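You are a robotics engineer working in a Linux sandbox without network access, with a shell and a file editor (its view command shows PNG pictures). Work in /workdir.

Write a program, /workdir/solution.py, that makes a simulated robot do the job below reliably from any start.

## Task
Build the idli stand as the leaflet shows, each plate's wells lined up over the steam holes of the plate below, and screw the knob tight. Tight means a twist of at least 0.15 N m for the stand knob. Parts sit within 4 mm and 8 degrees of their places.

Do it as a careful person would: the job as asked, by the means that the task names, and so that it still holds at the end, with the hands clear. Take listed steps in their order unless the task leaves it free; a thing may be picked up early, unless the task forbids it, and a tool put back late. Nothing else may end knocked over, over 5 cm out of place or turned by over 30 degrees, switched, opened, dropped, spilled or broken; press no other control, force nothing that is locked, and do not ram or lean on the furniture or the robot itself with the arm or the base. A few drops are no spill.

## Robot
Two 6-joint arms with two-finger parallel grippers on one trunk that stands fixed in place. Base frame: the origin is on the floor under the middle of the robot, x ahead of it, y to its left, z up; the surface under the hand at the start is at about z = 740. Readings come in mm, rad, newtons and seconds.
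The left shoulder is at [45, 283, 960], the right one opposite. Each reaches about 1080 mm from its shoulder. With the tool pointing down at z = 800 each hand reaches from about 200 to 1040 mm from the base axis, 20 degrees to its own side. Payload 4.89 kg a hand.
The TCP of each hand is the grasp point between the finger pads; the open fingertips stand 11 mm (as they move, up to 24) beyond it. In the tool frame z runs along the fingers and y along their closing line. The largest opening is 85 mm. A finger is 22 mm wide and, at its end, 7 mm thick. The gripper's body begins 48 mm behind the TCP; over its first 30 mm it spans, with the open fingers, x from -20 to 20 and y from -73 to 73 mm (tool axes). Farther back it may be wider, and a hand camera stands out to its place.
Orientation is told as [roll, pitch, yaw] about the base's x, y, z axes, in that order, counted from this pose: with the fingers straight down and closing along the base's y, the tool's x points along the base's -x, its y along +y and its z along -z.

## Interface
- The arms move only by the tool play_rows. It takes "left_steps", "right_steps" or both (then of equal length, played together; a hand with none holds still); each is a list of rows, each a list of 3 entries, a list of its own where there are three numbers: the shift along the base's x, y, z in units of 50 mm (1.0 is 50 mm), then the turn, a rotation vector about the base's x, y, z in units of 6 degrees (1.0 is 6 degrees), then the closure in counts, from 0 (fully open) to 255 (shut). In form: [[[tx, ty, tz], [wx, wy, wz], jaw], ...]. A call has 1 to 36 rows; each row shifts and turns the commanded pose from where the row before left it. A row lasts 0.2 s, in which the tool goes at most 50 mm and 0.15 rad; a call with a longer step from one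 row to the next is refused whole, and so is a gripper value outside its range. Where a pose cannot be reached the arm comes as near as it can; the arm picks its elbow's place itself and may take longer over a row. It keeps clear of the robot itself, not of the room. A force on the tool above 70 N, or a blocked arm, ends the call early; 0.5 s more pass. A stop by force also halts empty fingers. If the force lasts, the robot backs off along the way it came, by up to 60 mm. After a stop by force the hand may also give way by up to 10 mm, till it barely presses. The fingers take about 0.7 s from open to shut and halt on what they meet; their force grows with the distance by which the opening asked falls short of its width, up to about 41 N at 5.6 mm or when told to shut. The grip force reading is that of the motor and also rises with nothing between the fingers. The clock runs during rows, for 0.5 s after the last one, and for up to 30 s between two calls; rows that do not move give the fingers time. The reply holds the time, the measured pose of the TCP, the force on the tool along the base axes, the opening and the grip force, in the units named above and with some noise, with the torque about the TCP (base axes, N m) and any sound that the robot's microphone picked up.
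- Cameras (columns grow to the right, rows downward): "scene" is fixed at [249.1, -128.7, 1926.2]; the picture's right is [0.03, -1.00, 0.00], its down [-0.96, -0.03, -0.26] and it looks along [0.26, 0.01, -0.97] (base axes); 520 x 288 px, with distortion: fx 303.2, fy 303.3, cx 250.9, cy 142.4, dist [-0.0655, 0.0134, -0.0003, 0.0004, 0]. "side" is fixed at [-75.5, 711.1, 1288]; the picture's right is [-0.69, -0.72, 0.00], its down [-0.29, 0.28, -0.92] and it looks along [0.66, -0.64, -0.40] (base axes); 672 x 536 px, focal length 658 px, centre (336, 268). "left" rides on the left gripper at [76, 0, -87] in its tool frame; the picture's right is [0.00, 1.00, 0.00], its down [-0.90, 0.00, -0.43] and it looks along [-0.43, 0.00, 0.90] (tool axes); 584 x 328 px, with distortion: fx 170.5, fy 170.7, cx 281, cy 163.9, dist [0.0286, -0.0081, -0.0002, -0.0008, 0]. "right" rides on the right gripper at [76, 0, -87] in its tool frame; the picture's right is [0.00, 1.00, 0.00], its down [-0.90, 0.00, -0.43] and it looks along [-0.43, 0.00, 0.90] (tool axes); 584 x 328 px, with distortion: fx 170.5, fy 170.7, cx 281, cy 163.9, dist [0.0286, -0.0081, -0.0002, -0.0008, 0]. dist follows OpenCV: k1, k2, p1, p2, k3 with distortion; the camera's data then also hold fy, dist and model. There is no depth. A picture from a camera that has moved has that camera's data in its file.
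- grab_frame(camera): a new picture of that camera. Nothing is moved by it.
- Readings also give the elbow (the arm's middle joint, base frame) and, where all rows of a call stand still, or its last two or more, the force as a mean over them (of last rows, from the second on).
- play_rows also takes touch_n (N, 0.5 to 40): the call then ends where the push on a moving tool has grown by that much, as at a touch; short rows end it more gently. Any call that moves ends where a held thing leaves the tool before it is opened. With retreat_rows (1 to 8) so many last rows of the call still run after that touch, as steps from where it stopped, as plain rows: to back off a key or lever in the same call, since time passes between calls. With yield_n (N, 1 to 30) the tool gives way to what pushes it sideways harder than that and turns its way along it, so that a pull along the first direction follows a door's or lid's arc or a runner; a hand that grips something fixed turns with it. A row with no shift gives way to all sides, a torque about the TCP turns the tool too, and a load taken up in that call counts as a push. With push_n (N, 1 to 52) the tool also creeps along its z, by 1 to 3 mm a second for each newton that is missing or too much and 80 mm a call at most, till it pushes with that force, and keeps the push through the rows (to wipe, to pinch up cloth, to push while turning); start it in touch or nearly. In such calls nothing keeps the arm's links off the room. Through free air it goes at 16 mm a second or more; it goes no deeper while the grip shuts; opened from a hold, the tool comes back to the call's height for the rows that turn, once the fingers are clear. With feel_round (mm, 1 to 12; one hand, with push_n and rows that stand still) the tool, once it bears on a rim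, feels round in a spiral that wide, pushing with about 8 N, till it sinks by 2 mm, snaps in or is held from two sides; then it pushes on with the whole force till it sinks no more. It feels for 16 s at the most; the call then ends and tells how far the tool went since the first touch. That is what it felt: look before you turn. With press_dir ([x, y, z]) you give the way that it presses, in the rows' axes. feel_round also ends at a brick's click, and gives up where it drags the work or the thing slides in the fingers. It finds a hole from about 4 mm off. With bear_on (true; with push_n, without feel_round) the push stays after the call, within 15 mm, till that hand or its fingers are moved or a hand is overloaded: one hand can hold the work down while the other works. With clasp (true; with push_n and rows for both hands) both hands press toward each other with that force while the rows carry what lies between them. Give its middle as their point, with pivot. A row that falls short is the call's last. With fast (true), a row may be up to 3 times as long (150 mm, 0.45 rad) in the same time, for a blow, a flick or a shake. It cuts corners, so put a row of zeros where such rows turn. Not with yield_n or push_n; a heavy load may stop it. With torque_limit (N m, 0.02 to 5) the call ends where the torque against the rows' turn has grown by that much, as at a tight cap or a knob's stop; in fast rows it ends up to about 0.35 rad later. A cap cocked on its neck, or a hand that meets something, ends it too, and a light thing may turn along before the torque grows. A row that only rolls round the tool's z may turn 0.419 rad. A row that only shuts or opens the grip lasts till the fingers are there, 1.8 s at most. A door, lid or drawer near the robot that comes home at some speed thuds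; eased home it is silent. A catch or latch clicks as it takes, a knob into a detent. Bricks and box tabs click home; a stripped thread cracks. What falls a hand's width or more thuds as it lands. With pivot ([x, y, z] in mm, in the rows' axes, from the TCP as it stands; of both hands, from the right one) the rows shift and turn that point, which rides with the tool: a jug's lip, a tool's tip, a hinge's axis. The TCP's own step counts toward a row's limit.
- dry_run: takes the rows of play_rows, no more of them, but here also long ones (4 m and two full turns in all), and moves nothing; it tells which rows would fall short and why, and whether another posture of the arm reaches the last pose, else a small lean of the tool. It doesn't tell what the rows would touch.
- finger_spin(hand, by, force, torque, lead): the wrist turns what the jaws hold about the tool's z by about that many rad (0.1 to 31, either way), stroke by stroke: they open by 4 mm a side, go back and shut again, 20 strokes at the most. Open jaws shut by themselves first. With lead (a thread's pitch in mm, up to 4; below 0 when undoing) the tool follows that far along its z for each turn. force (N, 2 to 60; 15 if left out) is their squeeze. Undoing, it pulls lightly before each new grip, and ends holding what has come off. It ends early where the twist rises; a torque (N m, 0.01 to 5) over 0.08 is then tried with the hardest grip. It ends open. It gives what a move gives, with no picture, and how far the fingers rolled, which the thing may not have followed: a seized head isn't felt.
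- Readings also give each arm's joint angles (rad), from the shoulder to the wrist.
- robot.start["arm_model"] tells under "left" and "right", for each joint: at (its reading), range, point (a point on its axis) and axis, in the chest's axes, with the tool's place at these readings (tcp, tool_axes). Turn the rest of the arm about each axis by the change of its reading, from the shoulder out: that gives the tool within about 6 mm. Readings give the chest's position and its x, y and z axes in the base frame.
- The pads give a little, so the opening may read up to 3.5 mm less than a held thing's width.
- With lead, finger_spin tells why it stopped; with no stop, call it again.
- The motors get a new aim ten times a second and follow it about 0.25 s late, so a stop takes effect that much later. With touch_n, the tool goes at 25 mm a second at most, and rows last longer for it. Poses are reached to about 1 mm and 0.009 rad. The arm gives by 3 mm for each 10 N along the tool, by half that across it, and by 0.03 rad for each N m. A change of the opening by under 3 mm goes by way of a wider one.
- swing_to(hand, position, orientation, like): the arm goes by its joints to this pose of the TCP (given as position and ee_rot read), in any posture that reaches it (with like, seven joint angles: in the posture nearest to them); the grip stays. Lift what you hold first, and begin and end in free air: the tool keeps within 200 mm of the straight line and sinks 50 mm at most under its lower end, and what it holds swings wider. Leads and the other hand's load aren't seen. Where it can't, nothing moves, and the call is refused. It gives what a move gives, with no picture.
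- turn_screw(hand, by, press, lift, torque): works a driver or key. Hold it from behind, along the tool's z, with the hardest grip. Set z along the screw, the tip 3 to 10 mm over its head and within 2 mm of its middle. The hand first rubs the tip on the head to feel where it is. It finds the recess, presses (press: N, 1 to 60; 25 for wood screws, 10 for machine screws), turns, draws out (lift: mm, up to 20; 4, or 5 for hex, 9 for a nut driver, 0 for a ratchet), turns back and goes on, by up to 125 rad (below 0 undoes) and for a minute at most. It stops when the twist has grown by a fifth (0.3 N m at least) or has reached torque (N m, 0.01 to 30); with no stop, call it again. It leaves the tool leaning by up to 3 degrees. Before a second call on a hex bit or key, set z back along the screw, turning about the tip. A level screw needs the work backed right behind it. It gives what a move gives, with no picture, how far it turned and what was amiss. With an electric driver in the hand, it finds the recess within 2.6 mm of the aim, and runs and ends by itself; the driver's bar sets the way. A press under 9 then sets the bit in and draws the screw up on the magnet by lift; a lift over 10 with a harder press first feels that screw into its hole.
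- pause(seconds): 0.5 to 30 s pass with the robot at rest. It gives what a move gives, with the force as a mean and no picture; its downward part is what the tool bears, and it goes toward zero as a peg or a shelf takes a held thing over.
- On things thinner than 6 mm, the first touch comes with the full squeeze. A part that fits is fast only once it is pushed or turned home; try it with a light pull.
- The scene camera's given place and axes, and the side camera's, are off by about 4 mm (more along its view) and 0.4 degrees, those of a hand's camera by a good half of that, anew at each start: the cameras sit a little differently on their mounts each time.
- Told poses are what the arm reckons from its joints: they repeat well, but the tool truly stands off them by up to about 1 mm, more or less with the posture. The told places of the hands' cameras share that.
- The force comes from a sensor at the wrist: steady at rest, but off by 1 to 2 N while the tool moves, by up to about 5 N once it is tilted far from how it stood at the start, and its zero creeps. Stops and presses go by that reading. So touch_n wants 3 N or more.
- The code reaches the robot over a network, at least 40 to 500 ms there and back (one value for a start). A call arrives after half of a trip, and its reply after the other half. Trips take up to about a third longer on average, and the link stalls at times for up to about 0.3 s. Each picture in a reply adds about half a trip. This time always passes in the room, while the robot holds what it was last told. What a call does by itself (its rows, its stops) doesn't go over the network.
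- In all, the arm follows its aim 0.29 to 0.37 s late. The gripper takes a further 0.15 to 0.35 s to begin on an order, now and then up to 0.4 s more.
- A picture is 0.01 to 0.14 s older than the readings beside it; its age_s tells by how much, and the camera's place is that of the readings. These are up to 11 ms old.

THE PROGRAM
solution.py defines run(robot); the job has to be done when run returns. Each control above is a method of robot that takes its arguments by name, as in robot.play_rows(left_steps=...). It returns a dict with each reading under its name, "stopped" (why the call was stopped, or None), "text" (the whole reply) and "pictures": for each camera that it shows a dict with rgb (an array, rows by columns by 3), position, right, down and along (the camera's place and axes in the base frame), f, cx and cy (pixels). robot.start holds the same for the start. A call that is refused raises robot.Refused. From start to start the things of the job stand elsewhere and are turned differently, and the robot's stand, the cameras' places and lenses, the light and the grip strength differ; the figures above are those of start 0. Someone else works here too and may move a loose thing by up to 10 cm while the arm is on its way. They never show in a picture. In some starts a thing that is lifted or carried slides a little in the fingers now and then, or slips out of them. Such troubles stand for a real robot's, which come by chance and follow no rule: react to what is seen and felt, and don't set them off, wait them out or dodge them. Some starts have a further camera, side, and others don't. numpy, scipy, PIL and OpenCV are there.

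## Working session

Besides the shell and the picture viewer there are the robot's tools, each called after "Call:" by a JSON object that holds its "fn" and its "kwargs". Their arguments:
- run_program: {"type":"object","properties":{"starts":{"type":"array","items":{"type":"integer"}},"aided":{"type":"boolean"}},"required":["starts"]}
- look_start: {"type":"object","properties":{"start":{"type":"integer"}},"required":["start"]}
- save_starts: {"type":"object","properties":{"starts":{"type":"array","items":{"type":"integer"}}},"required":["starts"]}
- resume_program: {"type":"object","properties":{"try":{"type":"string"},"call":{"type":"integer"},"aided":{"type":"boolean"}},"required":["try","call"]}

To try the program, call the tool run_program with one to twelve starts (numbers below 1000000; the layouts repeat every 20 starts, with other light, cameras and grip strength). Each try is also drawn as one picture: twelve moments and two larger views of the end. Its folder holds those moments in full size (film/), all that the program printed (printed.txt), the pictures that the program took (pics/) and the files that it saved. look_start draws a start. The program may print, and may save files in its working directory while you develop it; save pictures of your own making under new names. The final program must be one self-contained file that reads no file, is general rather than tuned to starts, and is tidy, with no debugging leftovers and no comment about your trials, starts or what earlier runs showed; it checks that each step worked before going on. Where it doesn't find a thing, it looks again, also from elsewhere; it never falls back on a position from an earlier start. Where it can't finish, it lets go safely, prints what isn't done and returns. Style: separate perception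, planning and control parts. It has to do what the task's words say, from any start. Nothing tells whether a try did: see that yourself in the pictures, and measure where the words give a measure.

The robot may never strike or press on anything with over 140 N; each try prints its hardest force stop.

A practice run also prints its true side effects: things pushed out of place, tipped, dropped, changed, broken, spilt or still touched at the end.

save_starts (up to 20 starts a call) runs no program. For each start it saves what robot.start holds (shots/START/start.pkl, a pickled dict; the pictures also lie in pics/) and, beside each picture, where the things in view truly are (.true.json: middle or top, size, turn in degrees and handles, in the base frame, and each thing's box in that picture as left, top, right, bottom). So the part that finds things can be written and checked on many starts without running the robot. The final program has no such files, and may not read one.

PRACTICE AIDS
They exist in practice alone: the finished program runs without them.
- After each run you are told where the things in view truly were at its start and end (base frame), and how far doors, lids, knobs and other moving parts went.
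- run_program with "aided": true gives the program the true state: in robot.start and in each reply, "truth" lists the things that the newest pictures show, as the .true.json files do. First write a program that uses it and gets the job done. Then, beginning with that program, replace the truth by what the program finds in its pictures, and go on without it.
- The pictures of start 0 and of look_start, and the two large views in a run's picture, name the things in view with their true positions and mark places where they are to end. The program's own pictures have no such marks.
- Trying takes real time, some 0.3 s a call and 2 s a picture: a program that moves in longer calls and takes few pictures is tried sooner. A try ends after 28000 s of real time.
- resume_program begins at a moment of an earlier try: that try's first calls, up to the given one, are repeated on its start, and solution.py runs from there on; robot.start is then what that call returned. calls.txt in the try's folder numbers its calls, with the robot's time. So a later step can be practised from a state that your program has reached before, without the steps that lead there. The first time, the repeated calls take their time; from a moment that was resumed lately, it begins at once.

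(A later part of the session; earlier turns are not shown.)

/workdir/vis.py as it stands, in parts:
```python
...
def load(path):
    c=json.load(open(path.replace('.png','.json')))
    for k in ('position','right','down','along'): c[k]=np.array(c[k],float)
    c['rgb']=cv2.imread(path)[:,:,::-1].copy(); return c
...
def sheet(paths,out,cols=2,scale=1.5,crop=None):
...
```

```bash
cd /workdir; cat > base.py <<'E'
import numpy as np, cv2, pickle, json
from scipy.spatial.transform import Rotation as Rot
R0=np.diag([-1.,1.,-1.])
class Arm:
    def __init__(s,robot,side):
        s.r=robot; s.side=side; s.take(robot.start); s.sync()
        s.jaw=0 if robot.start[side+'_opening']>80 else (255 if robot.start[side+'_grip_force']>5 else int(255-robot.start[side+'_opening']*3))
    def sync(s): s.cp=s.p.copy(); s.cR=s.R
    def take(s,rep):
        s.rep=rep
        s.p=np.array(rep[s.side+'_position'],float); s.R=Rot.from_euler('xyz',rep[s.side+'_ee_rot'])
        return rep
    def go(s,p,R=None,step=40,astep=0.14,jaw=None,tail=0,**k):
        if jaw is not None: s.jaw=jaw
        if R is None: R=s.cR
        p=np.array(p,float)
        d=p-s.cp; w=(R*s.cR.inv()).as_rotvec()
        n=max(1,int(np.ceil(max(np.linalg.norm(d)/step,np.linalg.norm(w)/astep))))
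        rows=[[list(map(float,d/n/50)),list(map(float,np.degrees(w)/n/6)),int(s.jaw)] for _ in range(n)]+[[[0,0,0],[0,0,0],int(s.jaw)]]*tail
        s.cp=p; s.cR=R
        return s.play(rows,**k)
    def play(s,rows,**k):
        for i in range(0,len(rows),36):
            rep=s.take(s.r.play_rows(**{s.side+'_steps':rows[i:i+36]},**k))
            if rep['stopped']: s.sync(); break
        return rep
    def still(s,n=2,jaw=None,**k):
        if jaw is not None: s.jaw=jaw
        return s.play([[[0,0,0],[0,0,0],int(s.jaw)]]*n,**k)
    def show(s,tag=''):
        r=s.rep; d=s.side
        extra={k:v for k,v in r.items() if not k.startswith(('left_','right_','chest','right joints','left joints')) and k not in('text','truth','pictures','clock','stopped')}
        print(tag,'t',r['clock'],'p',r[d+'_position'],'e',np.round(s.p-s.cp,1),r[d+'_ee_rot'],'F',r.get(d+'_mean force',r[d+'_force']),'M',r[d+'_moment'],'o',r[d+'_opening'],'gf',r[d+'_grip_force'],'|',r['stopped'],extra or '')
    def snap(s,tag='',cam=None):
        rep=s.r.grab_frame(camera=cam or s.side); s.show('PIC '+tag); return rep
def E(r=0,p=0,y=0): return Rot.from_euler('xyz',[r,p,y],degrees=True)
def tcp_for_cam(c,R): return np.array(c)-R.apply(R0@np.array([76,0,-87.]))
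def truth(rep,names=None):
    for t in rep['truth']:
        if names is None or any(n in t['name'] for n in names): print('    ',t['name'],t['centre'],t['yaw'],t['tilt'],t['foot_top_z'],{a:b for a,b in t.items() if a not in('name','centre','size','yaw','tilt','foot_top_z','box')} or '')
Z=np.array([0,0,1.])
def hd(y): return np.array([np.cos(np.radians(y)),np.sin(np.radians(y)),0])
E
cat base.py > solution.py; cat >> solution.py <<'E'
def run(robot):
    a=Arm(robot,'right')
    a.go([540,-440,800],E(),jaw=200,tail=1); a.show()
    a.go([540,-440,750],step=3,touch_n=3); a.show('touch vertical'); a.still(3); a.show()
    a.go([540,-440,800],E(0,-30,0),tail=1); a.show()
    a.go([540,-440,750],step=3,touch_n=3); a.show('touch tilt'); a.still(3); a.show()
    a.go([540,-440,830],jaw=100); a.show()
    yaw=0; R=E(0,-30,yaw); u=9
    sp=np.array([452,-372,0.])-u*hd(yaw)
    rod=np.array([421,-176,0.])-u*hd(yaw)
    a.go(sp+830*Z,R,tail=2); a.snap('above spacer')
    a.go(sp+800*Z,R,tail=2); a.snap('above spacer')
    a.go(sp+772*Z,R,step=15,tail=2); a.snap('at spacer')
    a.still(1,jaw=255); a.still(3); a.snap('gripped')
    a.go(sp+790*Z,R,step=10,tail=3); a.snap('lifted')
    a.go(sp+935*Z,R,step=30)
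    a.go(rod+935*Z,R,step=30,tail=2); a.snap('over rod')
    a.go(rod+918*Z,R,step=10,tail=2); r=a.snap('over rod'); truth(r,['foot','spacer'])
    for dx,dy in [(0,0),(1,0),(-1,0),(0,1),(0,-1),(2,0),(-2,0),(0,2),(0,-2),(3,0),(-3,0),(0,3),(0,-3)]:
        q=rod+[dx,dy,0]
        a.go(q+918*Z,R,step=10,tail=2); p0=a.p.copy()
        a.go(q+904*Z,R,step=1.5,touch_n=3); a.show(f'try {dx},{dy} from {p0}'); a.still(3); a.show('    ')
        r=a.snap() if (dx,dy) in ((0,0),(2,0),(0,2)) else None
        a.go(np.r_[a.cp[:2],918],R,step=10,tail=2); a.show('    up')
    r=a.snap('end'); truth(r,['foot','spacer'])
E
```

```text
(no output)
```

Call:
{"fn": "run_program", "kwargs": {"starts": [0], "aided": true}}

```text
start 0: the program ran to its end; ended at 139 s after 79 calls; force stops 0; side effects: none; picture: runs/005_start0/film.png
truly, at the start (base frame, mm): idli stand foot middle [421.0, -176.0, 811.0], turned -25.0 degrees; spacer middle [466.0, -582.0, 750.0], turned 72.0 degrees; four-well plate middle [688.0, 98.0, 754.0], turned -128.0 degrees; spacer middle [627.0, -498.0, 750.0], turned 119.0 degrees; four-well plate middle [653.0, -282.0, 754.0], turned -76.0 degrees; spacer middle [452.0, -372.0, 750.0], turned -176.0 degrees; four-well plate middle [769.0, 370.0, 754.0], turned 170.0 degrees; stand knob middle [819.0, -76.0, 753.0], turned -137.0 degrees; leaflet middle [905.0, -409.0, 873.0], turned -89.0 degrees
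truly, at the end (base frame, mm): idli stand foot middle [421.0, -176.0, 811.0], turned -25.0 degrees; spacer middle [466.0, -582.0, 750.0], turned 72.0 degrees; four-well plate middle [688.0, 98.0, 754.0], turned -128.0 degrees; spacer middle [627.0, -498.0, 750.0], turned 119.0 degrees; four-well plate middle [653.0, -282.0, 754.0], turned -76.0 degrees; spacer middle [452.0, -372.0, 750.0], turned -176.0 degrees; four-well plate middle [769.0, 370.0, 754.0], turned 170.0 degrees; stand knob middle [819.0, -76.0, 753.0], turned -137.0 degrees
 959.9] e [ 6.9 -4.  55.9] [0.0, -0.522, -0.003] F [0.17, 0.15, 0.81] M [-0.01, 0.08, 0.03] o 0.0 gf 30.3 | None 
    up t 107.3 p [418.6, -182.0, 973.3] e [ 6.6 -4.  55.3] [0.0, -0.522, -0.003] F [0.15, -0.01, 0.25] M [0.02, 0.07, 0.02] o 0.0 gf 30.3 | None 
try 3,0 from [ 421.6 -180.2  973.7] t 111.8 p [421.6, -180.1, 960.0] e [ 6.6 -4.1 56. ] [0.0, -0.522, -0.003] F [0.2, -0.1, 1.0] M [0.0, 0.11, 0.04] o 0.0 gf 29.9 | None 
     t 113.4 p [421.6, -180.1, 960.0] e [ 6.6 -4.1 56. ] [0.0, -0.522, -0.003] F [0.42, 0.04, 1.23] M [-0.03, 0.12, 0.01] o 0.0 gf 30.4 | None 
    up t 115.1 p [421.4, -179.9, 974.2] e [ 6.4 -3.9 56.2] [0.0, -0.522, -0.003] F [0.31, 0.19, 0.35] M [-0.08, 0.05, -0.02] o 0.0 gf 30.3 | None 
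try -3,0 from [ 415.6 -180.1  973.8] t 119.7 p [415.8, -180.1, 959.9] e [ 6.8 -4.1 55.9] [0.0, -0.522, -0.003] F [-0.2, 0.0, 0.5] M [-0.02, 0.02, 0.04] o 0.0 gf 30.5 | None 
     t 121.2 p [415.8, -180.0, 959.9] e [ 6.8 -4.  55.9] [0.0, -0.522, -0.003] F [-0.15, 0.22, 0.92] M [-0.04, 0.05, 0.02] o 0.0 gf 30.3 | None 
    up t 123.0 p [415.1, -180.1, 973.7] e [ 6.1 -4.1 55.7] [0.0, -0.522, -0.003] F [0.23, 0.09, 0.13] M [-0.04, 0.05, -0.01] o 0.0 gf 30.2 | None 
try 0,3 from [ 418.5 -177.7  973.6] t 127.5 p [418.8, -177.4, 960.1] e [ 6.8 -4.4 56.1] [0.0, -0.522, -0.003] F [0.5, -0.6, 0.6] M [0.08, 0.11, 0.07] o 0.0 gf 30.3 | None 
     t 129.0 p [418.8, -177.4, 960.1] e [ 6.8 -4.4 56.1] [0.0, -0.522, -0.003] F [0.45, -0.07, 0.53] M [-0.02, 0.13, 0.02] o 0.0 gf 30.1 | None 
    up t 130.8 p [418.4, -177.6, 974.2] e [ 6.4 -4.6 56.2] [0.0, -0.522, -0.003] F [0.52, -0.1, 0.31] M [0.0, 0.09, 0.02] o 0.0 gf 30.8 | None 
try 0,-3 from [ 418.6 -183.1  973.8] t 135.2 p [418.7, -182.7, 959.9] e [ 6.7 -3.7 55.9] [0.0, -0.522, -0.003] F [0.0, 0.2, 0.7] M [-0.02, 0.05, 0.03] o 0.0 gf 30.1 | None 
     t 136.8 p [418.7, -182.7, 960.0] e [ 6.7 -3.7 56. ] [0.0, -0.522, -0.003] F [0.06, 0.32, 0.89] M [-0.02, 0.07, 0.04] o 0.0 gf 30.2 | None 
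    up t 138.6 p [418.9, -183.2, 974.1] e [ 6.9 -4.2 56.1] [0.0, -0.522, -0.003] F [0.01, 0.19, 0.3] M [-0.01, 0.03, 0.0] o 0.0 gf 30.2 | None 
PIC end t 138.6 p [418.9, -183.2, 974.1] e [ 6.9 -4.2 56.1] [0.0, -0.522, -0.003] F [0.01, 0.19, 0.3] M [-0.01, 0.03, 0.0] o 0.0 gf 30.2 | None 
     idli stand foot [421.0, -176.0, 811.0] -25.0 0 [740.0, 882.0] 
     spacer [466.0, -582.0, 750.0] 72.0 0 [740.0, 760.0] 
     spacer [627.0, -498.0, 750.0] 119.0 0 [740.0, 760.0] 
     spacer [452.0, -372.0, 750.0] -176.0 0 [740.0, 760.0]
```

```bash
cd /workdir; d=$(ls -d runs/* | tail -1); cut -c1-230 $d/printed.txt; ls $d/pics/*.png
```

```text
 t 2.8 p [540.5, -440.1, 800.8] e [ 0.5 -0.1  0.8] [0.0, -0.002, 0.002] F [-0.2, 0.1, 0.7] M [0.0, -0.03, 0.02] o 18.1 gf 0.1 | None 
touch vertical t 6.6 p [540.0, -440.2, 764.6] e [0. 0. 0.] [-0.002, 0.0, 0.002] F [-0.7, -0.4, 1.1] M [0.06, -0.14, 0.02] o 18.1 gf 0.0 | stopped in row 15 (right hand): the force on the tool changed by as much as was asked; the c
 t 8.1 p [540.1, -440.2, 764.6] e [0.1 0.  0. ] [-0.002, 0.0, 0.002] F [-0.65, -0.04, 0.88] M [0.02, -0.06, 0.03] o 18.1 gf 0.1 | None 
 t 10.1 p [539.9, -440.5, 800.1] e [-0.1 -0.5  0.1] [0.003, -0.527, 0.0] F [0.3, 0.2, 0.3] M [-0.02, 0.05, 0.02] o 18.1 gf 0.0 | None 
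touch tilt t 13.6 p [540.0, -440.2, 766.7] e [0. 0. 0.] [0.003, -0.525, 0.0] F [0.2, 0.6, 1.2] M [-0.06, 0.04, 0.0] o 18.1 gf 0.1 | stopped in row 14 (right hand): the force on the tool changed by as much as was asked; the command
 t 15.2 p [540.0, -440.2, 766.7] e [0. 0. 0.] [0.003, -0.525, -0.001] F [0.05, 0.3, 0.89] M [-0.04, 0.04, 0.02] o 18.1 gf 0.0 | None 
 t 16.5 p [540.2, -440.6, 829.8] e [ 0.2 -0.6 -0.2] [0.003, -0.527, -0.001] F [0.0, 0.2, 0.2] M [-0.04, 0.02, 0.0] o 52.1 gf 0.2 | None 
PIC above spacer t 18.1 p [449.5, -376.2, 830.2] e [ 6.5 -4.2  0.2] [0.002, -0.522, -0.003] F [0.0, -0.1, 0.6] M [0.02, 0.05, 0.03] o 52.1 gf 0.1 | None {'right hand out of reach, approached as far as the arm can': "row 3 (row 3: 
PIC above spacer t 19.7 p [449.6, -376.4, 828.2] e [ 6.6 -4.4 28.2] [0.004, -0.52, -0.001] F [-0.4, 0.0, 0.8] M [0.0, 0.03, 0.04] o 52.1 gf 0.1 | None {'right hand out of reach, approached as far as the arm can': "row 1 (row 1: th
PIC at spacer t 21.4 p [449.6, -376.4, 828.3] e [ 6.6 -4.4 56.3] [0.004, -0.52, -0.001] F [0.3, 0.4, 0.3] M [-0.05, 0.08, 0.0] o 52.1 gf 0.0 | None {'right hand out of reach, approached as far as the arm can': "row 1 (row 1: the a
PIC gripped t 25.3 p [449.6, -376.4, 828.1] e [ 6.6 -4.4 56.1] [0.002, -0.52, -0.001] F [-0.03, -0.2, 0.24] M [0.01, 0.03, 0.04] o 0.0 gf 30.8 | None 
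PIC lifted t 27.8 p [448.8, -376.3, 846.0] e [ 5.8 -4.3 56. ] [0.002, -0.52, -0.001] F [0.22, 0.14, 0.14] M [-0.03, 0.04, 0.0] o 0.0 gf 30.2 | None 
PIC over rod t 32.9 p [418.7, -180.3, 990.5] e [ 6.7 -4.3 55.5] [0.0, -0.522, -0.003] F [-0.14, 0.27, 0.64] M [0.0, 0.06, 0.01] o 0.0 gf 30.3 | None 
PIC over rod t 35.1 p [418.7, -180.3, 974.1] e [ 6.7 -4.3 56.1] [0.0, -0.522, -0.003] F [0.12, -0.26, 0.61] M [0.06, 0.02, 0.06] o 0.0 gf 30.2 | None 
     idli stand foot [421.0, -176.0, 811.0] -25.0 0 [740.0, 882.0] 
     spacer [466.0, -582.0, 750.0] 72.0 0 [740.0, 760.0] 
     spacer [627.0, -498.0, 750.0] 119.0 0 [740.0, 760.0] 
     spacer [452.0, -372.0, 750.0] -176.0 0 [740.0, 760.0] 
try 0,0 from [ 418.7 -180.3  974.2] t 40.2 p [419.0, -180.1, 960.0] e [ 7.  -4.1 56. ] [0.0, -0.522, -0.003] F [0.1, -0.2, 0.8] M [0.03, 0.08, 0.05] o 0.0 gf 30.3 | None 
     t 41.7 p [419.0, -180.1, 960.0] e [ 7.  -4.1 56. ] [0.0, -0.522, -0.003] F [-0.03, -0.01, 1.01] M [0.0, 0.09, 0.04] o 0.0 gf 30.7 | None 
PIC  t 41.7 p [419.0, -180.1, 960.0] e [ 7.  -4.1 56. ] [0.0, -0.522, -0.003] F [-0.03, -0.01, 1.01] M [0.0, 0.09, 0.04] o 0.0 gf 30.7 | None 
    up t 43.9 p [418.8, -180.1, 974.0] e [ 6.8 -4.1 56. ] [0.0, -0.522, -0.003] F [0.08, -0.15, 0.42] M [0.03, 0.04, 0.03] o 0.0 gf 30.0 | None 
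try 1,0 from [ 419.8 -180.2  974.1] t 48.4 p [419.9, -180.1, 959.6] e [ 6.9 -4.1 55.6] [0.0, -0.522, -0.003] F [-0.6, -0.5, 0.8] M [0.05, 0.01, 0.05] o 0.0 gf 30.5 | None 
     t 50.0 p [419.9, -180.1, 959.5] e [ 6.9 -4.1 55.5] [0.0, -0.522, -0.003] F [-0.27, -0.16, 0.78] M [-0.02, 0.02, 0.02] o 0.0 gf 29.9 | None 
    up t 51.7 p [419.8, -180.1, 974.2] e [ 6.8 -4.1 56.2] [0.0, -0.522, -0.003] F [-0.26, 0.01, 0.26] M [0.01, 0.02, 0.0] o 0.0 gf 30.2 | None 
try -1,0 from [ 417.5 -180.2  974.1] t 56.2 p [417.7, -180.0, 959.9] e [ 6.7 -4.  55.9] [0.0, -0.522, -0.003] F [0.1, 0.3, 0.9] M [-0.04, 0.1, 0.02] o 0.0 gf 29.9 | None 
     t 57.8 p [417.7, -180.0, 959.8] e [ 6.7 -4.  55.8] [0.0, -0.522, -0.003] F [0.06, 0.33, 0.71] M [-0.01, 0.1, 0.05] o 0.0 gf 30.2 | None 
    up t 59.5 p [417.3, -179.9, 974.2] e [ 6.3 -3.9 56.2] [0.0, -0.522, -0.003] F [-0.18, 0.51, 0.31] M [-0.08, 0.06, -0.04] o 0.0 gf 30.5 | None 
try 0,1 from [ 418.5 -179.   974.3] t 64.1 p [418.7, -178.9, 960.3] e [ 6.7 -3.9 56.3] [0.0, -0.522, -0.003] F [-0.1, -0.4, 0.5] M [0.06, 0.05, 0.05] o 0.0 gf 30.5 | None 
     t 65.6 p [418.7, -178.9, 960.3] e [ 6.7 -3.9 56.3] [0.0, -0.522, -0.003] F [0.04, 0.08, 0.64] M [0.01, 0.05, 0.02] o 0.0 gf 30.4 | None 
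    up t 67.4 p [418.5, -179.0, 973.4] e [ 6.5 -4.  55.4] [0.0, -0.522, -0.003] F [-0.26, 0.15, 0.36] M [0.03, 0.03, 0.01] o 0.0 gf 30.2 | None 
try 0,-1 from [ 418.8 -181.   973.6] t 71.9 p [418.7, -181.4, 960.1] e [ 6.7 -4.4 56.1] [0.0, -0.522, -0.003] F [-0.4, 0.5, 1.1] M [-0.05, 0.03, 0.0] o 0.0 gf 29.8 | None 
     t 73.5 p [418.7, -181.4, 960.1] e [ 6.7 -4.4 56.1] [0.0, -0.522, -0.003] F [-0.24, 0.42, 0.9] M [-0.02, 0.02, 0.02] o 0.0 gf 29.8 | None 
    up t 75.2 p [418.8, -181.5, 974.3] e [ 6.8 -4.5 56.3] [0.0, -0.522, -0.003] F [-0.11, 0.05, 0.33] M [0.0, 0.02, 0.02] o 0.0 gf 29.7 | None 
try 2,0 from [ 420.9 -180.7  974.1] t 79.7 p [421.0, -180.3, 960.1] e [ 7.  -4.3 56.1] [0.0, -0.522, -0.003] F [0.5, 0.1, 0.7] M [0.01, 0.13, 0.05] o 0.0 gf 30.1 | None 
     t 81.3 p [420.9, -180.3, 960.1] e [ 6.9 -4.3 56.1] [0.0, -0.522, -0.003] F [0.0, 0.49, 1.21] M [-0.07, 0.08, 0.0] o 0.0 gf 30.3 | None 
PIC  t 81.3 p [420.9, -180.3, 960.1] e [ 6.9 -4.3 56.1] [0.0, -0.522, -0.003] F [0.0, 0.49, 1.21] M [-0.07, 0.08, 0.0] o 0.0 gf 30.3 | None 
    up t 83.5 p [420.8, -180.4, 974.1] e [ 6.8 -4.4 56.1] [0.0, -0.522, -0.003] F [0.01, -0.02, 0.6] M [-0.02, 0.08, -0.01] o 0.0 gf 29.7 | None 
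try -2,0 from [ 416.6 -180.4  973.6] t 88.0 p [416.8, -180.4, 959.7] e [ 6.8 -4.4 55.7] [0.0, -0.522, -0.003] F [0.0, 0.0, 1.2] M [0.01, 0.1, 0.04] o 0.0 gf 30.5 | None 
     t 89.5 p [416.8, -180.4, 959.7] e [ 6.8 -4.4 55.7] [0.0, -0.522, -0.003] F [0.34, 0.45, 0.8] M [-0.02, 0.12, 0.03] o 0.0 gf 30.4 | None 
    up t 91.3 p [416.8, -180.4, 973.9] e [ 6.8 -4.4 55.9] [0.0, -0.522, -0.003] F [0.19, 0.18, 0.33] M [0.04, 0.03, 0.04] o 0.0 gf 30.3 | None 
try 0,2 from [ 418.5 -178.4  973.8] t 95.8 p [418.6, -178.3, 959.7] e [ 6.6 -4.3 55.7] [0.0, -0.522, -0.003] F [0.6, 0.3, 0.1] M [-0.05, 0.1, 0.02] o 0.0 gf 30.1 | None 
     t 97.3 p [418.6, -178.3, 959.7] e [ 6.6 -4.3 55.7] [0.0, -0.522, -0.003] F [0.28, 0.31, 0.46] M [-0.03, 0.13, 0.03] o 0.0 gf 29.9 | None 
PIC  t 97.3 p [418.6, -178.3, 959.7] e [ 6.6 -4.3 55.7] [0.0, -0.522, -0.003] F [0.28, 0.31, 0.46] M [-0.03, 0.13, 0.03] o 0.0 gf 29.9 | None 
    up t 99.5 p [418.6, -178.3, 974.2] e [ 6.6 -4.3 56.2] [0.0, -0.522, -0.003] F [0.08, 0.12, 0.39] M [0.0, 0.04, 0.03] o 0.0 gf 29.8 | None 
try 0,-2 from [ 418.5 -182.3  974. ] t 104.0 p [418.8, -182.0, 959.9] e [ 6.8 -4.  55.9] [0.0, -0.522, -0.003] F [0.2, 0.0, 1.1] M [0.0, 0.11, 0.03] o 0.0 gf 30.4 | None 
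     t 105.6 p [418.9, -182.0, 959.9] e [ 6.9 -4.  55.9] [0.0, -0.522, -0.003] F [0.17, 0.15, 0.81] M [-0.01, 0.08, 0.03] o 0.0 gf 30.3 | None 
    up t 107.3 p [418.6, -182.0, 973.3] e [ 6.6 -4.  55.3] [0.0, -0.522, -0.003] F [0.15, -0.01, 0.25] M [0.02, 0.07, 0.02] o 0.0 gf 30.3 | None 
try 3,0 from [ 421.6 -180.2  973.7] t 111.8 p [421.6, -180.1, 960.0] e [ 6.6 -4.1 56. ] [0.0, -0.522, -0.003] F [0.2, -0.1, 1.0] M [0.0, 0.11, 0.04] o 0.0 gf 29.9 | None 
     t 113.4 p [421.6, -180.1, 960.0] e [ 6.6 -4.1 56. ] [0.0, -0.522, -0.003] F [0.42, 0.04, 1.23] M [-0.03, 0.12, 0.01] o 0.0 gf 30.4 | None 
    up t 115.1 p [421.4, -179.9, 974.2] e [ 6.4 -3.9 56.2] [0.0, -0.522, -0.003] F [0.31, 0.19, 0.35] M [-0.08, 0.05, -0.02] o 0.0 gf 30.3 | None 
try -3,0 from [ 415.6 -180.1  973.8] t 119.7 p [415.8, -180.1, 959.9] e [ 6.8 -4.1 55.9] [0.0, -0.522, -0.003] F [-0.2, 0.0, 0.5] M [-0.02, 0.02, 0.04] o 0.0 gf 30.5 | None 
     t 121.2 p [415.8, -180.0, 959.9] e [ 6.8 -4.  55.9] [0.0, -0.522, -0.003] F [-0.15, 0.22, 0.92] M [-0.04, 0.05, 0.02] o 0.0 gf 30.3 | None 
    up t 123.0 p [415.1, -180.1, 973.7] e [ 6.1 -4.1 55.7] [0.0, -0.522, -0.003] F [0.23, 0.09, 0.13] M [-0.04, 0.05, -0.01] o 0.0 gf 30.2 | None 
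try 0,3 from [ 418.5 -177.7  973.6] t 127.5 p [418.8, -177.4, 960.1] e [ 6.8 -4.4 56.1] [0.0, -0.522, -0.003] F [0.5, -0.6, 0.6] M [0.08, 0.11, 0.07] o 0.0 gf 30.3 | None 
     t 129.0 p [418.8, -177.4, 960.1] e [ 6.8 -4.4 56.1] [0.0, -0.522, -0.003] F [0.45, -0.07, 0.53] M [-0.02, 0.13, 0.02] o 0.0 gf 30.1 | None 
    up t 130.8 p [418.4, -177.6, 974.2] e [ 6.4 -4.6 56.2] [0.0, -0.522, -0.003] F [0.52, -0.1, 0.31] M [0.0, 0.09, 0.02] o 0.0 gf 30.8 | None 
try 0,-3 from [ 418.6 -183.1  973.8] t 135.2 p [418.7, -182.7, 959.9] e [ 6.7 -3.7 55.9] [0.0, -0.522, -0.003] F [0.0, 0.2, 0.7] M [-0.02, 0.05, 0.03] o 0.0 gf 30.1 | None 
     t 136.8 p [418.7, -182.7, 960.0] e [ 6.7 -3.7 56. ] [0.0, -0.522, -0.003] F [0.06, 0.32, 0.89] M [-0.02, 0.07, 0.04] o 0.0 gf 30.2 | None 
    up t 138.6 p [418.9, -183.2, 974.1] e [ 6.9 -4.2 56.1] [0.0, -0.522, -0.003] F [0.01, 0.19, 0.3] M [-0.01, 0.03, 0.0] o 0.0 gf 30.2 | None 
PIC end t 138.6 p [418.9, -183.2, 974.1] e [ 6.9 -4.2 56.1] [0.0, -0.522, -0.003] F [0.01, 0.19, 0.3] M [-0.01, 0.03, 0.0] o 0.0 gf 30.2 | None 
     idli stand foot [421.0, -176.0, 811.0] -25.0 0 [740.0, 882.0] 
     spacer [466.0, -582.0, 750.0] 72.0 0 [740.0, 760.0] 
     spacer [627.0, -498.0, 750.0] 119.0 0 [740.0, 760.0] 
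     spacer [452.0, -372.0, 750.0] -176.0 0 [740.0, 760.0] 
runs/005_start0/pics/000_left.png
runs/005_start0/pics/000_right.png
runs/005_start0/pics/000_scene.png
runs/005_start0/pics/000_side.png
runs/005_start0/pics/011_right.png
runs/005_start0/pics/014_right.png
runs/005_start0/pics/016_right.png
runs/005_start0/pics/020_right.png
runs/005_start0/pics/022_right.png
runs/005_start0/pics/026_right.png
runs/005_start0/pics/028_right.png
runs/005_start0/pics/033_right.png
runs/005_start0/pics/060_right.png
runs/005_start0/pics/072_right.png
runs/005_start0/pics/099_right.png
```

```bash
cd /workdir; d=runs/005_start0; grep -n "out of reach" $d/printed.txt | cut -c140-700; grep -n "stopped in" $d/printed.txt | cut -c120-600
python3 - <<'E'
import pickle,numpy as np
np.set_printoptions(suppress=True,precision=3,linewidth=150)
for s in (0,1,5):
    st=pickle.load(open(f'shots/{s}/start.pkl','rb'))
    for side in ('left','right'):
        m=st['arm_model'][side]; P=np.array(m['point']); A=np.array(m['axis'])
        print(s,side,m['at']); print(np.c_[P,A]); print(m['tcp'], 'lens',np.linalg.norm(np.diff(np.vstack([P,m['tcp']]),axis=0),axis=1))
E
```

```text
1 gf 0.1 | None {'right hand out of reach, approached as far as the arm can': "row 3 (row 3: the arm would meet the robot's body; short by 7.0 mm and 0.0 rad)"}
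gf 0.1 | None {'right hand out of reach, approached as far as the arm can': "row 1 (row 1: the arm would meet the robot's body; short by 29.0 mm and 0.0 rad)"}
 0.0 | None {'right hand out of reach, approached as far as the arm can': "row 1 (row 1: the arm would meet the robot's body; short by 13.0 mm and 0.0 rad)"}
.02] o 18.1 gf 0.0 | stopped in row 15 (right hand): the force on the tool changed by as much as was asked; the commanded pose now lies on the row's line, as far along as the tool got {'stopped in row 15 (right hand)': "the force on the tool changed by as much as was asked; the commanded pose now lies on the row's line, as far along as the tool got"}
 18.1 gf 0.1 | stopped in row 14 (right hand): the force on the tool changed by as much as was asked; the commanded pose now lies on the row's line, as far along as the tool got {'stopped in row 14 (right hand)': "the force on the tool changed by as much as was asked; the commanded pose now lies on the row's line, as far along as the tool got"}
0 left [0.10542, -0.05603, 0.0, 1.77029, 1.71444, 1.57062, 0.10542]
[[ 60.    420.      0.      0.      0.     -1.   ]
 [ 45.5   282.8     0.      0.105   0.994   0.   ]
 [ 45.5   282.8     0.      0.      0.      0.   ]
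 [ 35.6   415.5   424.3     0.105   0.994   0.   ]
 [421.4   374.7   368.3    -0.105  -0.994   0.   ]
 [408.1   248.4   368.3     0.994  -0.105   0.   ]
 [507.5   237.8   268.3    -0.      0.      1.   ]]
[507.5, 237.8, 126.2] lens [137.964   0.    444.677 391.972 126.998 141.396 142.1  ]
0 right [0.03805, 0.17418, 0.0, 1.53432, 1.71025, 1.57132, 0.03665]
[[  60.    -420.       0.       0.       0.       1.   ]
 [  54.8   -282.1      0.      -0.038    0.999    0.   ]
 [  54.8   -282.1      0.       0.       0.       0.   ]
 [ 133.3   -410.2    418.6     -0.038    0.999    0.   ]
 [ 521.3   -395.5    364.8      0.038   -0.999    0.   ]
 [ 516.5   -268.6    364.8     -0.999   -0.038   -0.002]
 [ 616.6   -264.8    264.9      0.002   -0.      -1.   ]]
[616.8, -264.9, 122.9] lens [137.998   0.    444.745 391.988 126.991 141.472 142.   ]
1 left [-0.21799, 0.22567, 0.0, 1.55264, 1.77762, 1.57097, -0.21817]
[[ 60.    420.      0.      0.      0.     -1.   ]
 [ 89.9   285.3     0.     -0.216   0.976   0.   ]
 [ 89.9   285.3     0.      0.      0.      0.   ]
 [154.4   433.7   414.2    -0.216   0.976   0.   ]
 [528.9   516.7   333.4     0.216  -0.976   0.   ]
 [556.4   392.7   333.4     0.976   0.216  -0.001]
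 [653.9   414.3   233.3     0.001   0.      1.   ]]
[653.8, 414.3, 91.3] lens [137.979   0.    444.685 392.005 127.013 141.396 142.   ]
1 right [0.42464, 0.31817, 0.0, 1.55055, 1.8696, 1.57097, 0.42481]
[[  60.    -420.       0.       0.       0.       1.   ]
 [   3.2   -294.3      0.      -0.412    0.911    0.   ]
 [   3.2   -294.3      0.       0.       0.       0.   ]
 [ 178.3   -358.8    403.7     -0.412    0.911    0.   ]
 [ 519.7   -204.5    288.5      0.412   -0.911    0.   ]
 [ 467.4    -88.7    288.5     -0.911   -0.412   -0.001]
 [ 558.6    -47.5    188.6      0.001    0.      -1.   ]]
[558.7, -47.5, 46.6] lens [137.937   0.    444.74  391.961 127.063 141.403 142.   ]
5 left [-0.0178, 0.35657, 0.0, 1.41494, 1.77046, 1.57202, -0.01623]
[[ 60.    420.      0.      0.      0.     -1.   ]
 [ 62.5   282.      0.     -0.018   1.      0.   ]
 [ 62.5   282.      0.      0.      0.      0.   ]
 [208.4   415.6   398.3    -0.018   1.      0.   ]
 [592.5   422.5   320.1     0.018  -1.      0.   ]
 [594.8   295.5   320.1     1.      0.018  -0.001]
 [694.6   297.4   220.      0.001  -0.001   1.   ]]
[694.5, 297.6, 78.0] lens [138.023   0.    444.723 392.04  127.021 141.364 142.   ]
5 right [-0.01344, 0.31992, 0.0, 1.47027, 1.79001, 1.57097, -0.01361]
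[[  60.    -420.       0.       0.       0.       1.   ]
 [  61.9   -282.       0.       0.013    1.       0.   ]
 [  61.9   -282.       0.       0.       0.       0.   ]
 [ 193.8   -414.8    403.4      0.013    1.       0.   ]
 [ 576.3   -419.9    318.1     -0.013   -1.       0.   ]
 [ 578.    -292.9    318.1     -1.       0.013    0.   ]
 [ 678.    -294.3    218.1     -0.      -0.      -1.   ]]
[678.0, -294.3, 76.0] lens [138.013   0.    444.708 391.929 127.011 141.428 142.1  ]
```

View /workdir/runs/005_start0/film.png

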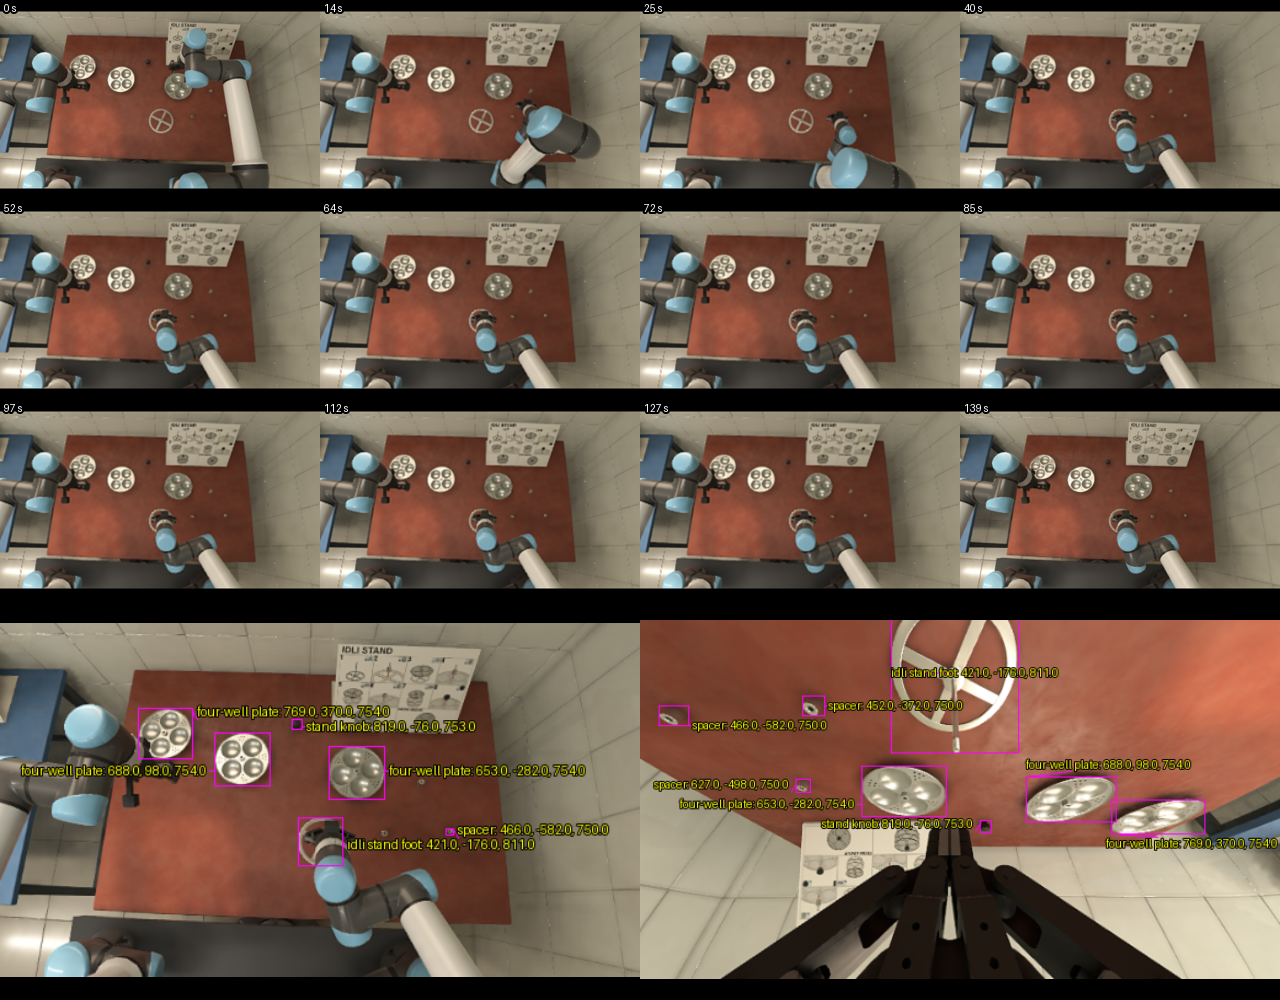

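```bash
cd /workdir; cat > kin.py <<'E'
import numpy as np
from scipy.spatial.transform import Rotation as Rot
R0=np.diag([-1.,1.,-1.])
def ik(side,p,R):
    """R: scipy rotation as told. returns q(6), points"""
    M=R.as_matrix()@R0; p=np.array(p,float)
    s=1 if side=='right' else -1
    F=np.array([1,s,1.])
    p=p*F; tz=M[:,2]*F; tx=M[:,0]*F
    base=np.array([60,-420,960.])
    w=p-242*tz-base
    rho=np.hypot(w[0],w[1])
    if rho<140: return None
    q0=np.arctan2(w[1],w[0])-np.arcsin(134/rho)
    r=np.array([np.cos(q0),np.sin(q0),0]); l=np.array([-r[1],r[0],0])
    q5=np.arccos(np.clip(tz@l,-1,1))
    a=np.cross(tz,l); a/=np.linalg.norm(a)   # wrist link direction
    w1=w-100*a
    u,h=w1@r,w1[2]; D=np.hypot(u,h)
    c=(D*D-425**2-392**2)/(2*425*392)
    if abs(c)>1: return None
    q3=np.arccos(c); q1=np.arctan2(u,h)-np.arctan2(392*np.sin(q3),425+392*c)
    q4=q1+q3+np.pi/2-np.arctan2(a@r,a[2])
    b=np.cross(tz,a)
    q6=np.arctan2(tx@b,-tx@a)
    return np.array([q0,q1,q3,q4,q5,q6])
if __name__=='__main__':
    print(ik('right',[600.2,-408.5,1050.5],Rot.from_euler('xyz',[0.003,-0.648,0.0])),[-0.319,-0.117,2.213,2.721,1.377,-0.258])
    print(ik('right',[558.8,-47.5,1006.6],Rot.identity()),[0.424,0.318,1.55,1.869,1.571,0.424])
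    print(ik('left',[654.0,414.3,1051.3],Rot.identity()),[-0.218,0.225,1.553,1.777,1.571,-0.218])
    print(ik('right',[449.6,-376.4,828.2],Rot.from_euler('xyz',[0.003,-0.52,0.0])))
E
python3 kin.py
cat base.py > solution.py; cat >> solution.py <<'E'
def run(robot):
    a=Arm(robot,'right')
    yaw=30; R=E(0,-30,yaw); u=9
    sp=np.array([627,-498,0.])-u*hd(yaw)
    a.go(sp+830*Z,R,tail=2,jaw=100); a.snap('above spacer')
    a.go(sp+800*Z,R,tail=2); a.snap('above spacer')
    a.go(sp+772*Z,R,step=15,tail=2); a.snap('at spacer')
    a.still(1,jaw=255); a.still(3); a.snap('gripped')
    a.go(sp+790*Z,R,step=10,tail=3); a.snap('lifted')
    a.go(sp+935*Z,R,step=30)
    yaw=90; R=E(0,-30,yaw)
    rod=np.array([421,-176,0.])-u*hd(yaw)
    a.go(rod+935*Z,R,step=30,tail=2); a.snap('over rod')
    a.go(rod+918*Z,R,step=10,tail=2); r=a.snap('over rod'); truth(r,['foot','spacer'])
    for dx,dy in [(0,0),(1,0),(-1,0),(0,1),(0,-1),(2,0),(-2,0),(0,2),(0,-2),(3,0),(-3,0),(0,3),(0,-3)]:
        q=rod+[dx,dy,0]
        a.go(q+918*Z,R,step=10,tail=2); p0=a.p.copy()
        a.go(q+904*Z,R,step=1.5,touch_n=3); st=a.rep['stopped']; p1=a.p.copy(); a.still(3)
        print(dx,dy,'from',np.round(p0-rod,1),'to',np.round(a.p-rod,1),bool(st),a.rep['right_mean force'],a.rep['right_opening'])
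        r=robot.grab_frame(camera='right') if (dx,dy) in ((0,0),(2,0),(0,2)) else None
        a.go(np.r_[a.cp[:2],918],R,step=10,tail=2)
    r=a.snap('end'); truth(r,['foot','spacer'])
E
```

```text
[-0.31944024 -0.11638255  2.21367147  2.71971202  1.37719231  0.25799738] [-0.319, -0.117, 2.213, 2.721, 1.377, -0.258]
[ 0.42450052  0.31876785  1.54974766  1.86851551  1.57079633 -0.42450052] [0.424, 0.318, 1.55, 1.869, 1.571, 0.424]
[-0.21794148  0.22581352  1.55288081  1.77869433  1.57079633  0.21794148] [-0.218, 0.225, 1.553, 1.777, 1.571, -0.218]
[-0.35573209  0.1931888   2.77454792  3.45938775  1.39401379  0.31206687]
```

Call:
{"fn": "run_program", "kwargs": {"starts": [0], "aided": true}}

```text
start 0: the program ran to its end; ended at 116 s after 72 calls; force stops 0; side effects: idli spacer is still touched; picture: runs/006_start0/film.png
truly, at the start (base frame, mm): idli stand foot middle [421.0, -176.0, 811.0], turned -25.0 degrees; spacer middle [466.0, -582.0, 750.0], turned 72.0 degrees; four-well plate middle [688.0, 98.0, 754.0], turned -128.0 degrees; spacer middle [627.0, -498.0, 750.0], turned 119.0 degrees; four-well plate middle [653.0, -282.0, 754.0], turned -76.0 degrees; spacer middle [452.0, -372.0, 750.0], turned -176.0 degrees; four-well plate middle [769.0, 370.0, 754.0], turned 170.0 degrees; stand knob middle [819.0, -76.0, 753.0], turned -137.0 degrees; leaflet middle [905.0, -409.0, 873.0], turned -89.0 degrees
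truly, at the end (base frame, mm): idli stand foot middle [421.0, -177.0, 811.0], turned -25.0 degrees; spacer middle [466.0, -582.0, 750.0], turned 72.0 degrees; four-well plate middle [688.0, 98.0, 754.0], turned -128.0 degrees; spacer middle [421.0, -179.0, 896.0], turned 179.0 degrees; four-well plate middle [653.0, -282.0, 754.0], turned -76.0 degrees; spacer middle [452.0, -372.0, 750.0], turned -176.0 degrees; four-well plate middle [769.0, 370.0, 754.0], turned 170.0 degrees; stand knob middle [819.0, -76.0, 753.0], turned -137.0 degrees
[0.47, 0.83, 0.74] M [-0.08, 0.13, 0.01] o 18.1 gf 40.6 | None 
PIC lifted t 13.7 p [619.7, -502.6, 790.2] e [ 0.5 -0.1  0.2] [0.002, -0.522, 0.522] F [0.44, 0.41, -0.41] M [-0.01, 0.04, 0.02] o 18.1 gf 40.2 | None 
PIC over rod t 20.1 p [421.9, -185.3, 935.1] e [ 0.9 -0.3  0.1] [0.0, -0.525, 1.569] F [0.37, 0.9, -0.17] M [-0.04, 0.09, 0.07] o 18.1 gf 40.9 | None 
PIC over rod t 22.2 p [422.0, -185.1, 918.2] e [ 1.  -0.1  0.2] [0.0, -0.525, 1.569] F [0.48, 0.3, -0.06] M [-0.04, 0.03, 0.04] o 18.1 gf 41.7 | None 
     idli stand foot [421.0, -176.0, 811.0] -25.0 0 [740.0, 882.0] 
     spacer [466.0, -582.0, 750.0] 72.0 0 [740.0, 760.0] 
     spacer [422.0, -176.0, 896.0] 179.0 0 [886.0, 906.0] 
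     spacer [452.0, -372.0, 750.0] -176.0 0 [740.0, 760.0] 
0 0 from [ 1.000e+00 -1.000e-01  9.182e+02] to [ 1.300e+00 -2.000e-01  9.045e+02] False [0.89, 0.69, 0.09] 18.1
1 0 from [  1.3   0.  917.8] to [  1.5   0.  911.4] True [0.75, 0.31, 0.19] 18.1
-1 0 from [-1.000e-01  0.000e+00  9.184e+02] to [-2.000e-01  0.000e+00  9.044e+02] False [0.29, 0.55, -0.08] 18.1
0 1 from [5.000e-01 1.400e+00 9.178e+02] to [5.000e-01 9.000e-01 9.117e+02] True [0.65, 0.29, 0.03] 18.1
0 -1 from [ 3.000e-01 -8.000e-01  9.185e+02] to [ 1.000e-01 -7.000e-01  9.046e+02] False [0.68, 0.71, 0.36] 18.1
2 0 from [2.000e+00 3.000e-01 9.185e+02] to [1.80e+00 4.00e-01 9.12e+02] True [0.44, 0.53, 0.02] 18.1
-2 0 from [-1.300e+00 -8.000e-01  9.181e+02] to [-1.000e+00 -5.000e-01  9.119e+02] True [0.86, 0.9, 0.26] 18.1
0 2 from [ -1.1   2.6 918.1] to [ -1.    2.7 913.6] True [0.72, 0.37, 0.88] 18.1
0 -2 from [ 3.000e-01 -2.900e+00  9.176e+02] to [ 8.000e-01 -2.200e+00  9.123e+02] True [0.47, 0.73, -0.04] 18.1
3 0 from [ 1.900e+00 -3.000e-01  9.183e+02] to [ 1.900e+00 -1.000e-01  9.123e+02] True [0.3, 0.57, 0.16] 18.1
-3 0 from [-2.100e+00 -4.000e-01  9.183e+02] to [-2.400e+00 -4.000e-01  9.128e+02] True [1.82, 1.0, 0.81] 18.1
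0 3 from [ -1.3   3.1 918.2] to [ -1.4   3.1 913.7] True [0.63, 0.58, 0.49] 18.1
0 -3 from [-2.000e-01 -2.600e+00  9.176e+02] to [ 3.000e-01 -2.900e+00  9.125e+02] True [0.75, 2.03, 1.12] 18.1
PIC end t 115.6 p [421.1, -188.0, 918.0] e [-0.1 -1.1  0. ] [0.0, -0.526, 1.569] F [0.51, 0.55, -0.4] M [-0.04, 0.1, 0.08] o 18.1 gf 40.6 | None 
     idli stand foot [421.0, -177.0, 811.0] -25.0 0 [740.0, 882.0] 
     spacer [466.0, -582.0, 750.0] 72.0 0 [740.0, 760.0] 
     spacer [421.0, -179.0, 896.0] 179.0 0 [886.0, 906.0] 
     spacer [452.0, -372.0, 750.0] -176.0 0 [740.0, 760.0]
```

```bash
cd /workdir; d=$(ls -d runs/* | tail -1); head -8 $d/printed.txt | cut -c1-230; python3 -c "
from vis import *
sheet(sorted(glob.glob('$d/pics/*_right.png'))[1:],'pics/a.png',4,2.2,(175,40,390,280))"
```

```text
PIC above spacer t 3.0 p [619.1, -502.7, 829.9] e [-0.1 -0.2 -0.1] [0.003, -0.522, 0.522] F [0.52, 0.13, 0.43] M [-0.06, 0.14, 0.04] o 52.5 gf 0.1 | None 
PIC above spacer t 5.1 p [619.2, -502.6, 800.5] e [-0.  -0.1  0.5] [0.003, -0.522, 0.522] F [0.47, 0.04, 0.32] M [-0.02, 0.07, 0.03] o 52.1 gf 0.0 | None 
PIC at spacer t 7.3 p [619.5, -502.4, 772.1] e [0.3 0.1 0.1] [0.003, -0.522, 0.522] F [0.68, 0.52, 0.7] M [-0.12, 0.16, 0.01] o 52.1 gf 0.0 | None 
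PIC gripped t 11.3 p [619.5, -502.4, 772.1] e [0.3 0.1 0.1] [0.003, -0.522, 0.522] F [0.47, 0.83, 0.74] M [-0.08, 0.13, 0.01] o 18.1 gf 40.6 | None 
PIC lifted t 13.7 p [619.7, -502.6, 790.2] e [ 0.5 -0.1  0.2] [0.002, -0.522, 0.522] F [0.44, 0.41, -0.41] M [-0.01, 0.04, 0.02] o 18.1 gf 40.2 | None 
PIC over rod t 20.1 p [421.9, -185.3, 935.1] e [ 0.9 -0.3  0.1] [0.0, -0.525, 1.569] F [0.37, 0.9, -0.17] M [-0.04, 0.09, 0.07] o 18.1 gf 40.9 | None 
PIC over rod t 22.2 p [422.0, -185.1, 918.2] e [ 1.  -0.1  0.2] [0.0, -0.525, 1.569] F [0.48, 0.3, -0.06] M [-0.04, 0.03, 0.04] o 18.1 gf 41.7 | None 
     idli stand foot [421.0, -176.0, 811.0] -25.0 0 [740.0, 882.0] 
```

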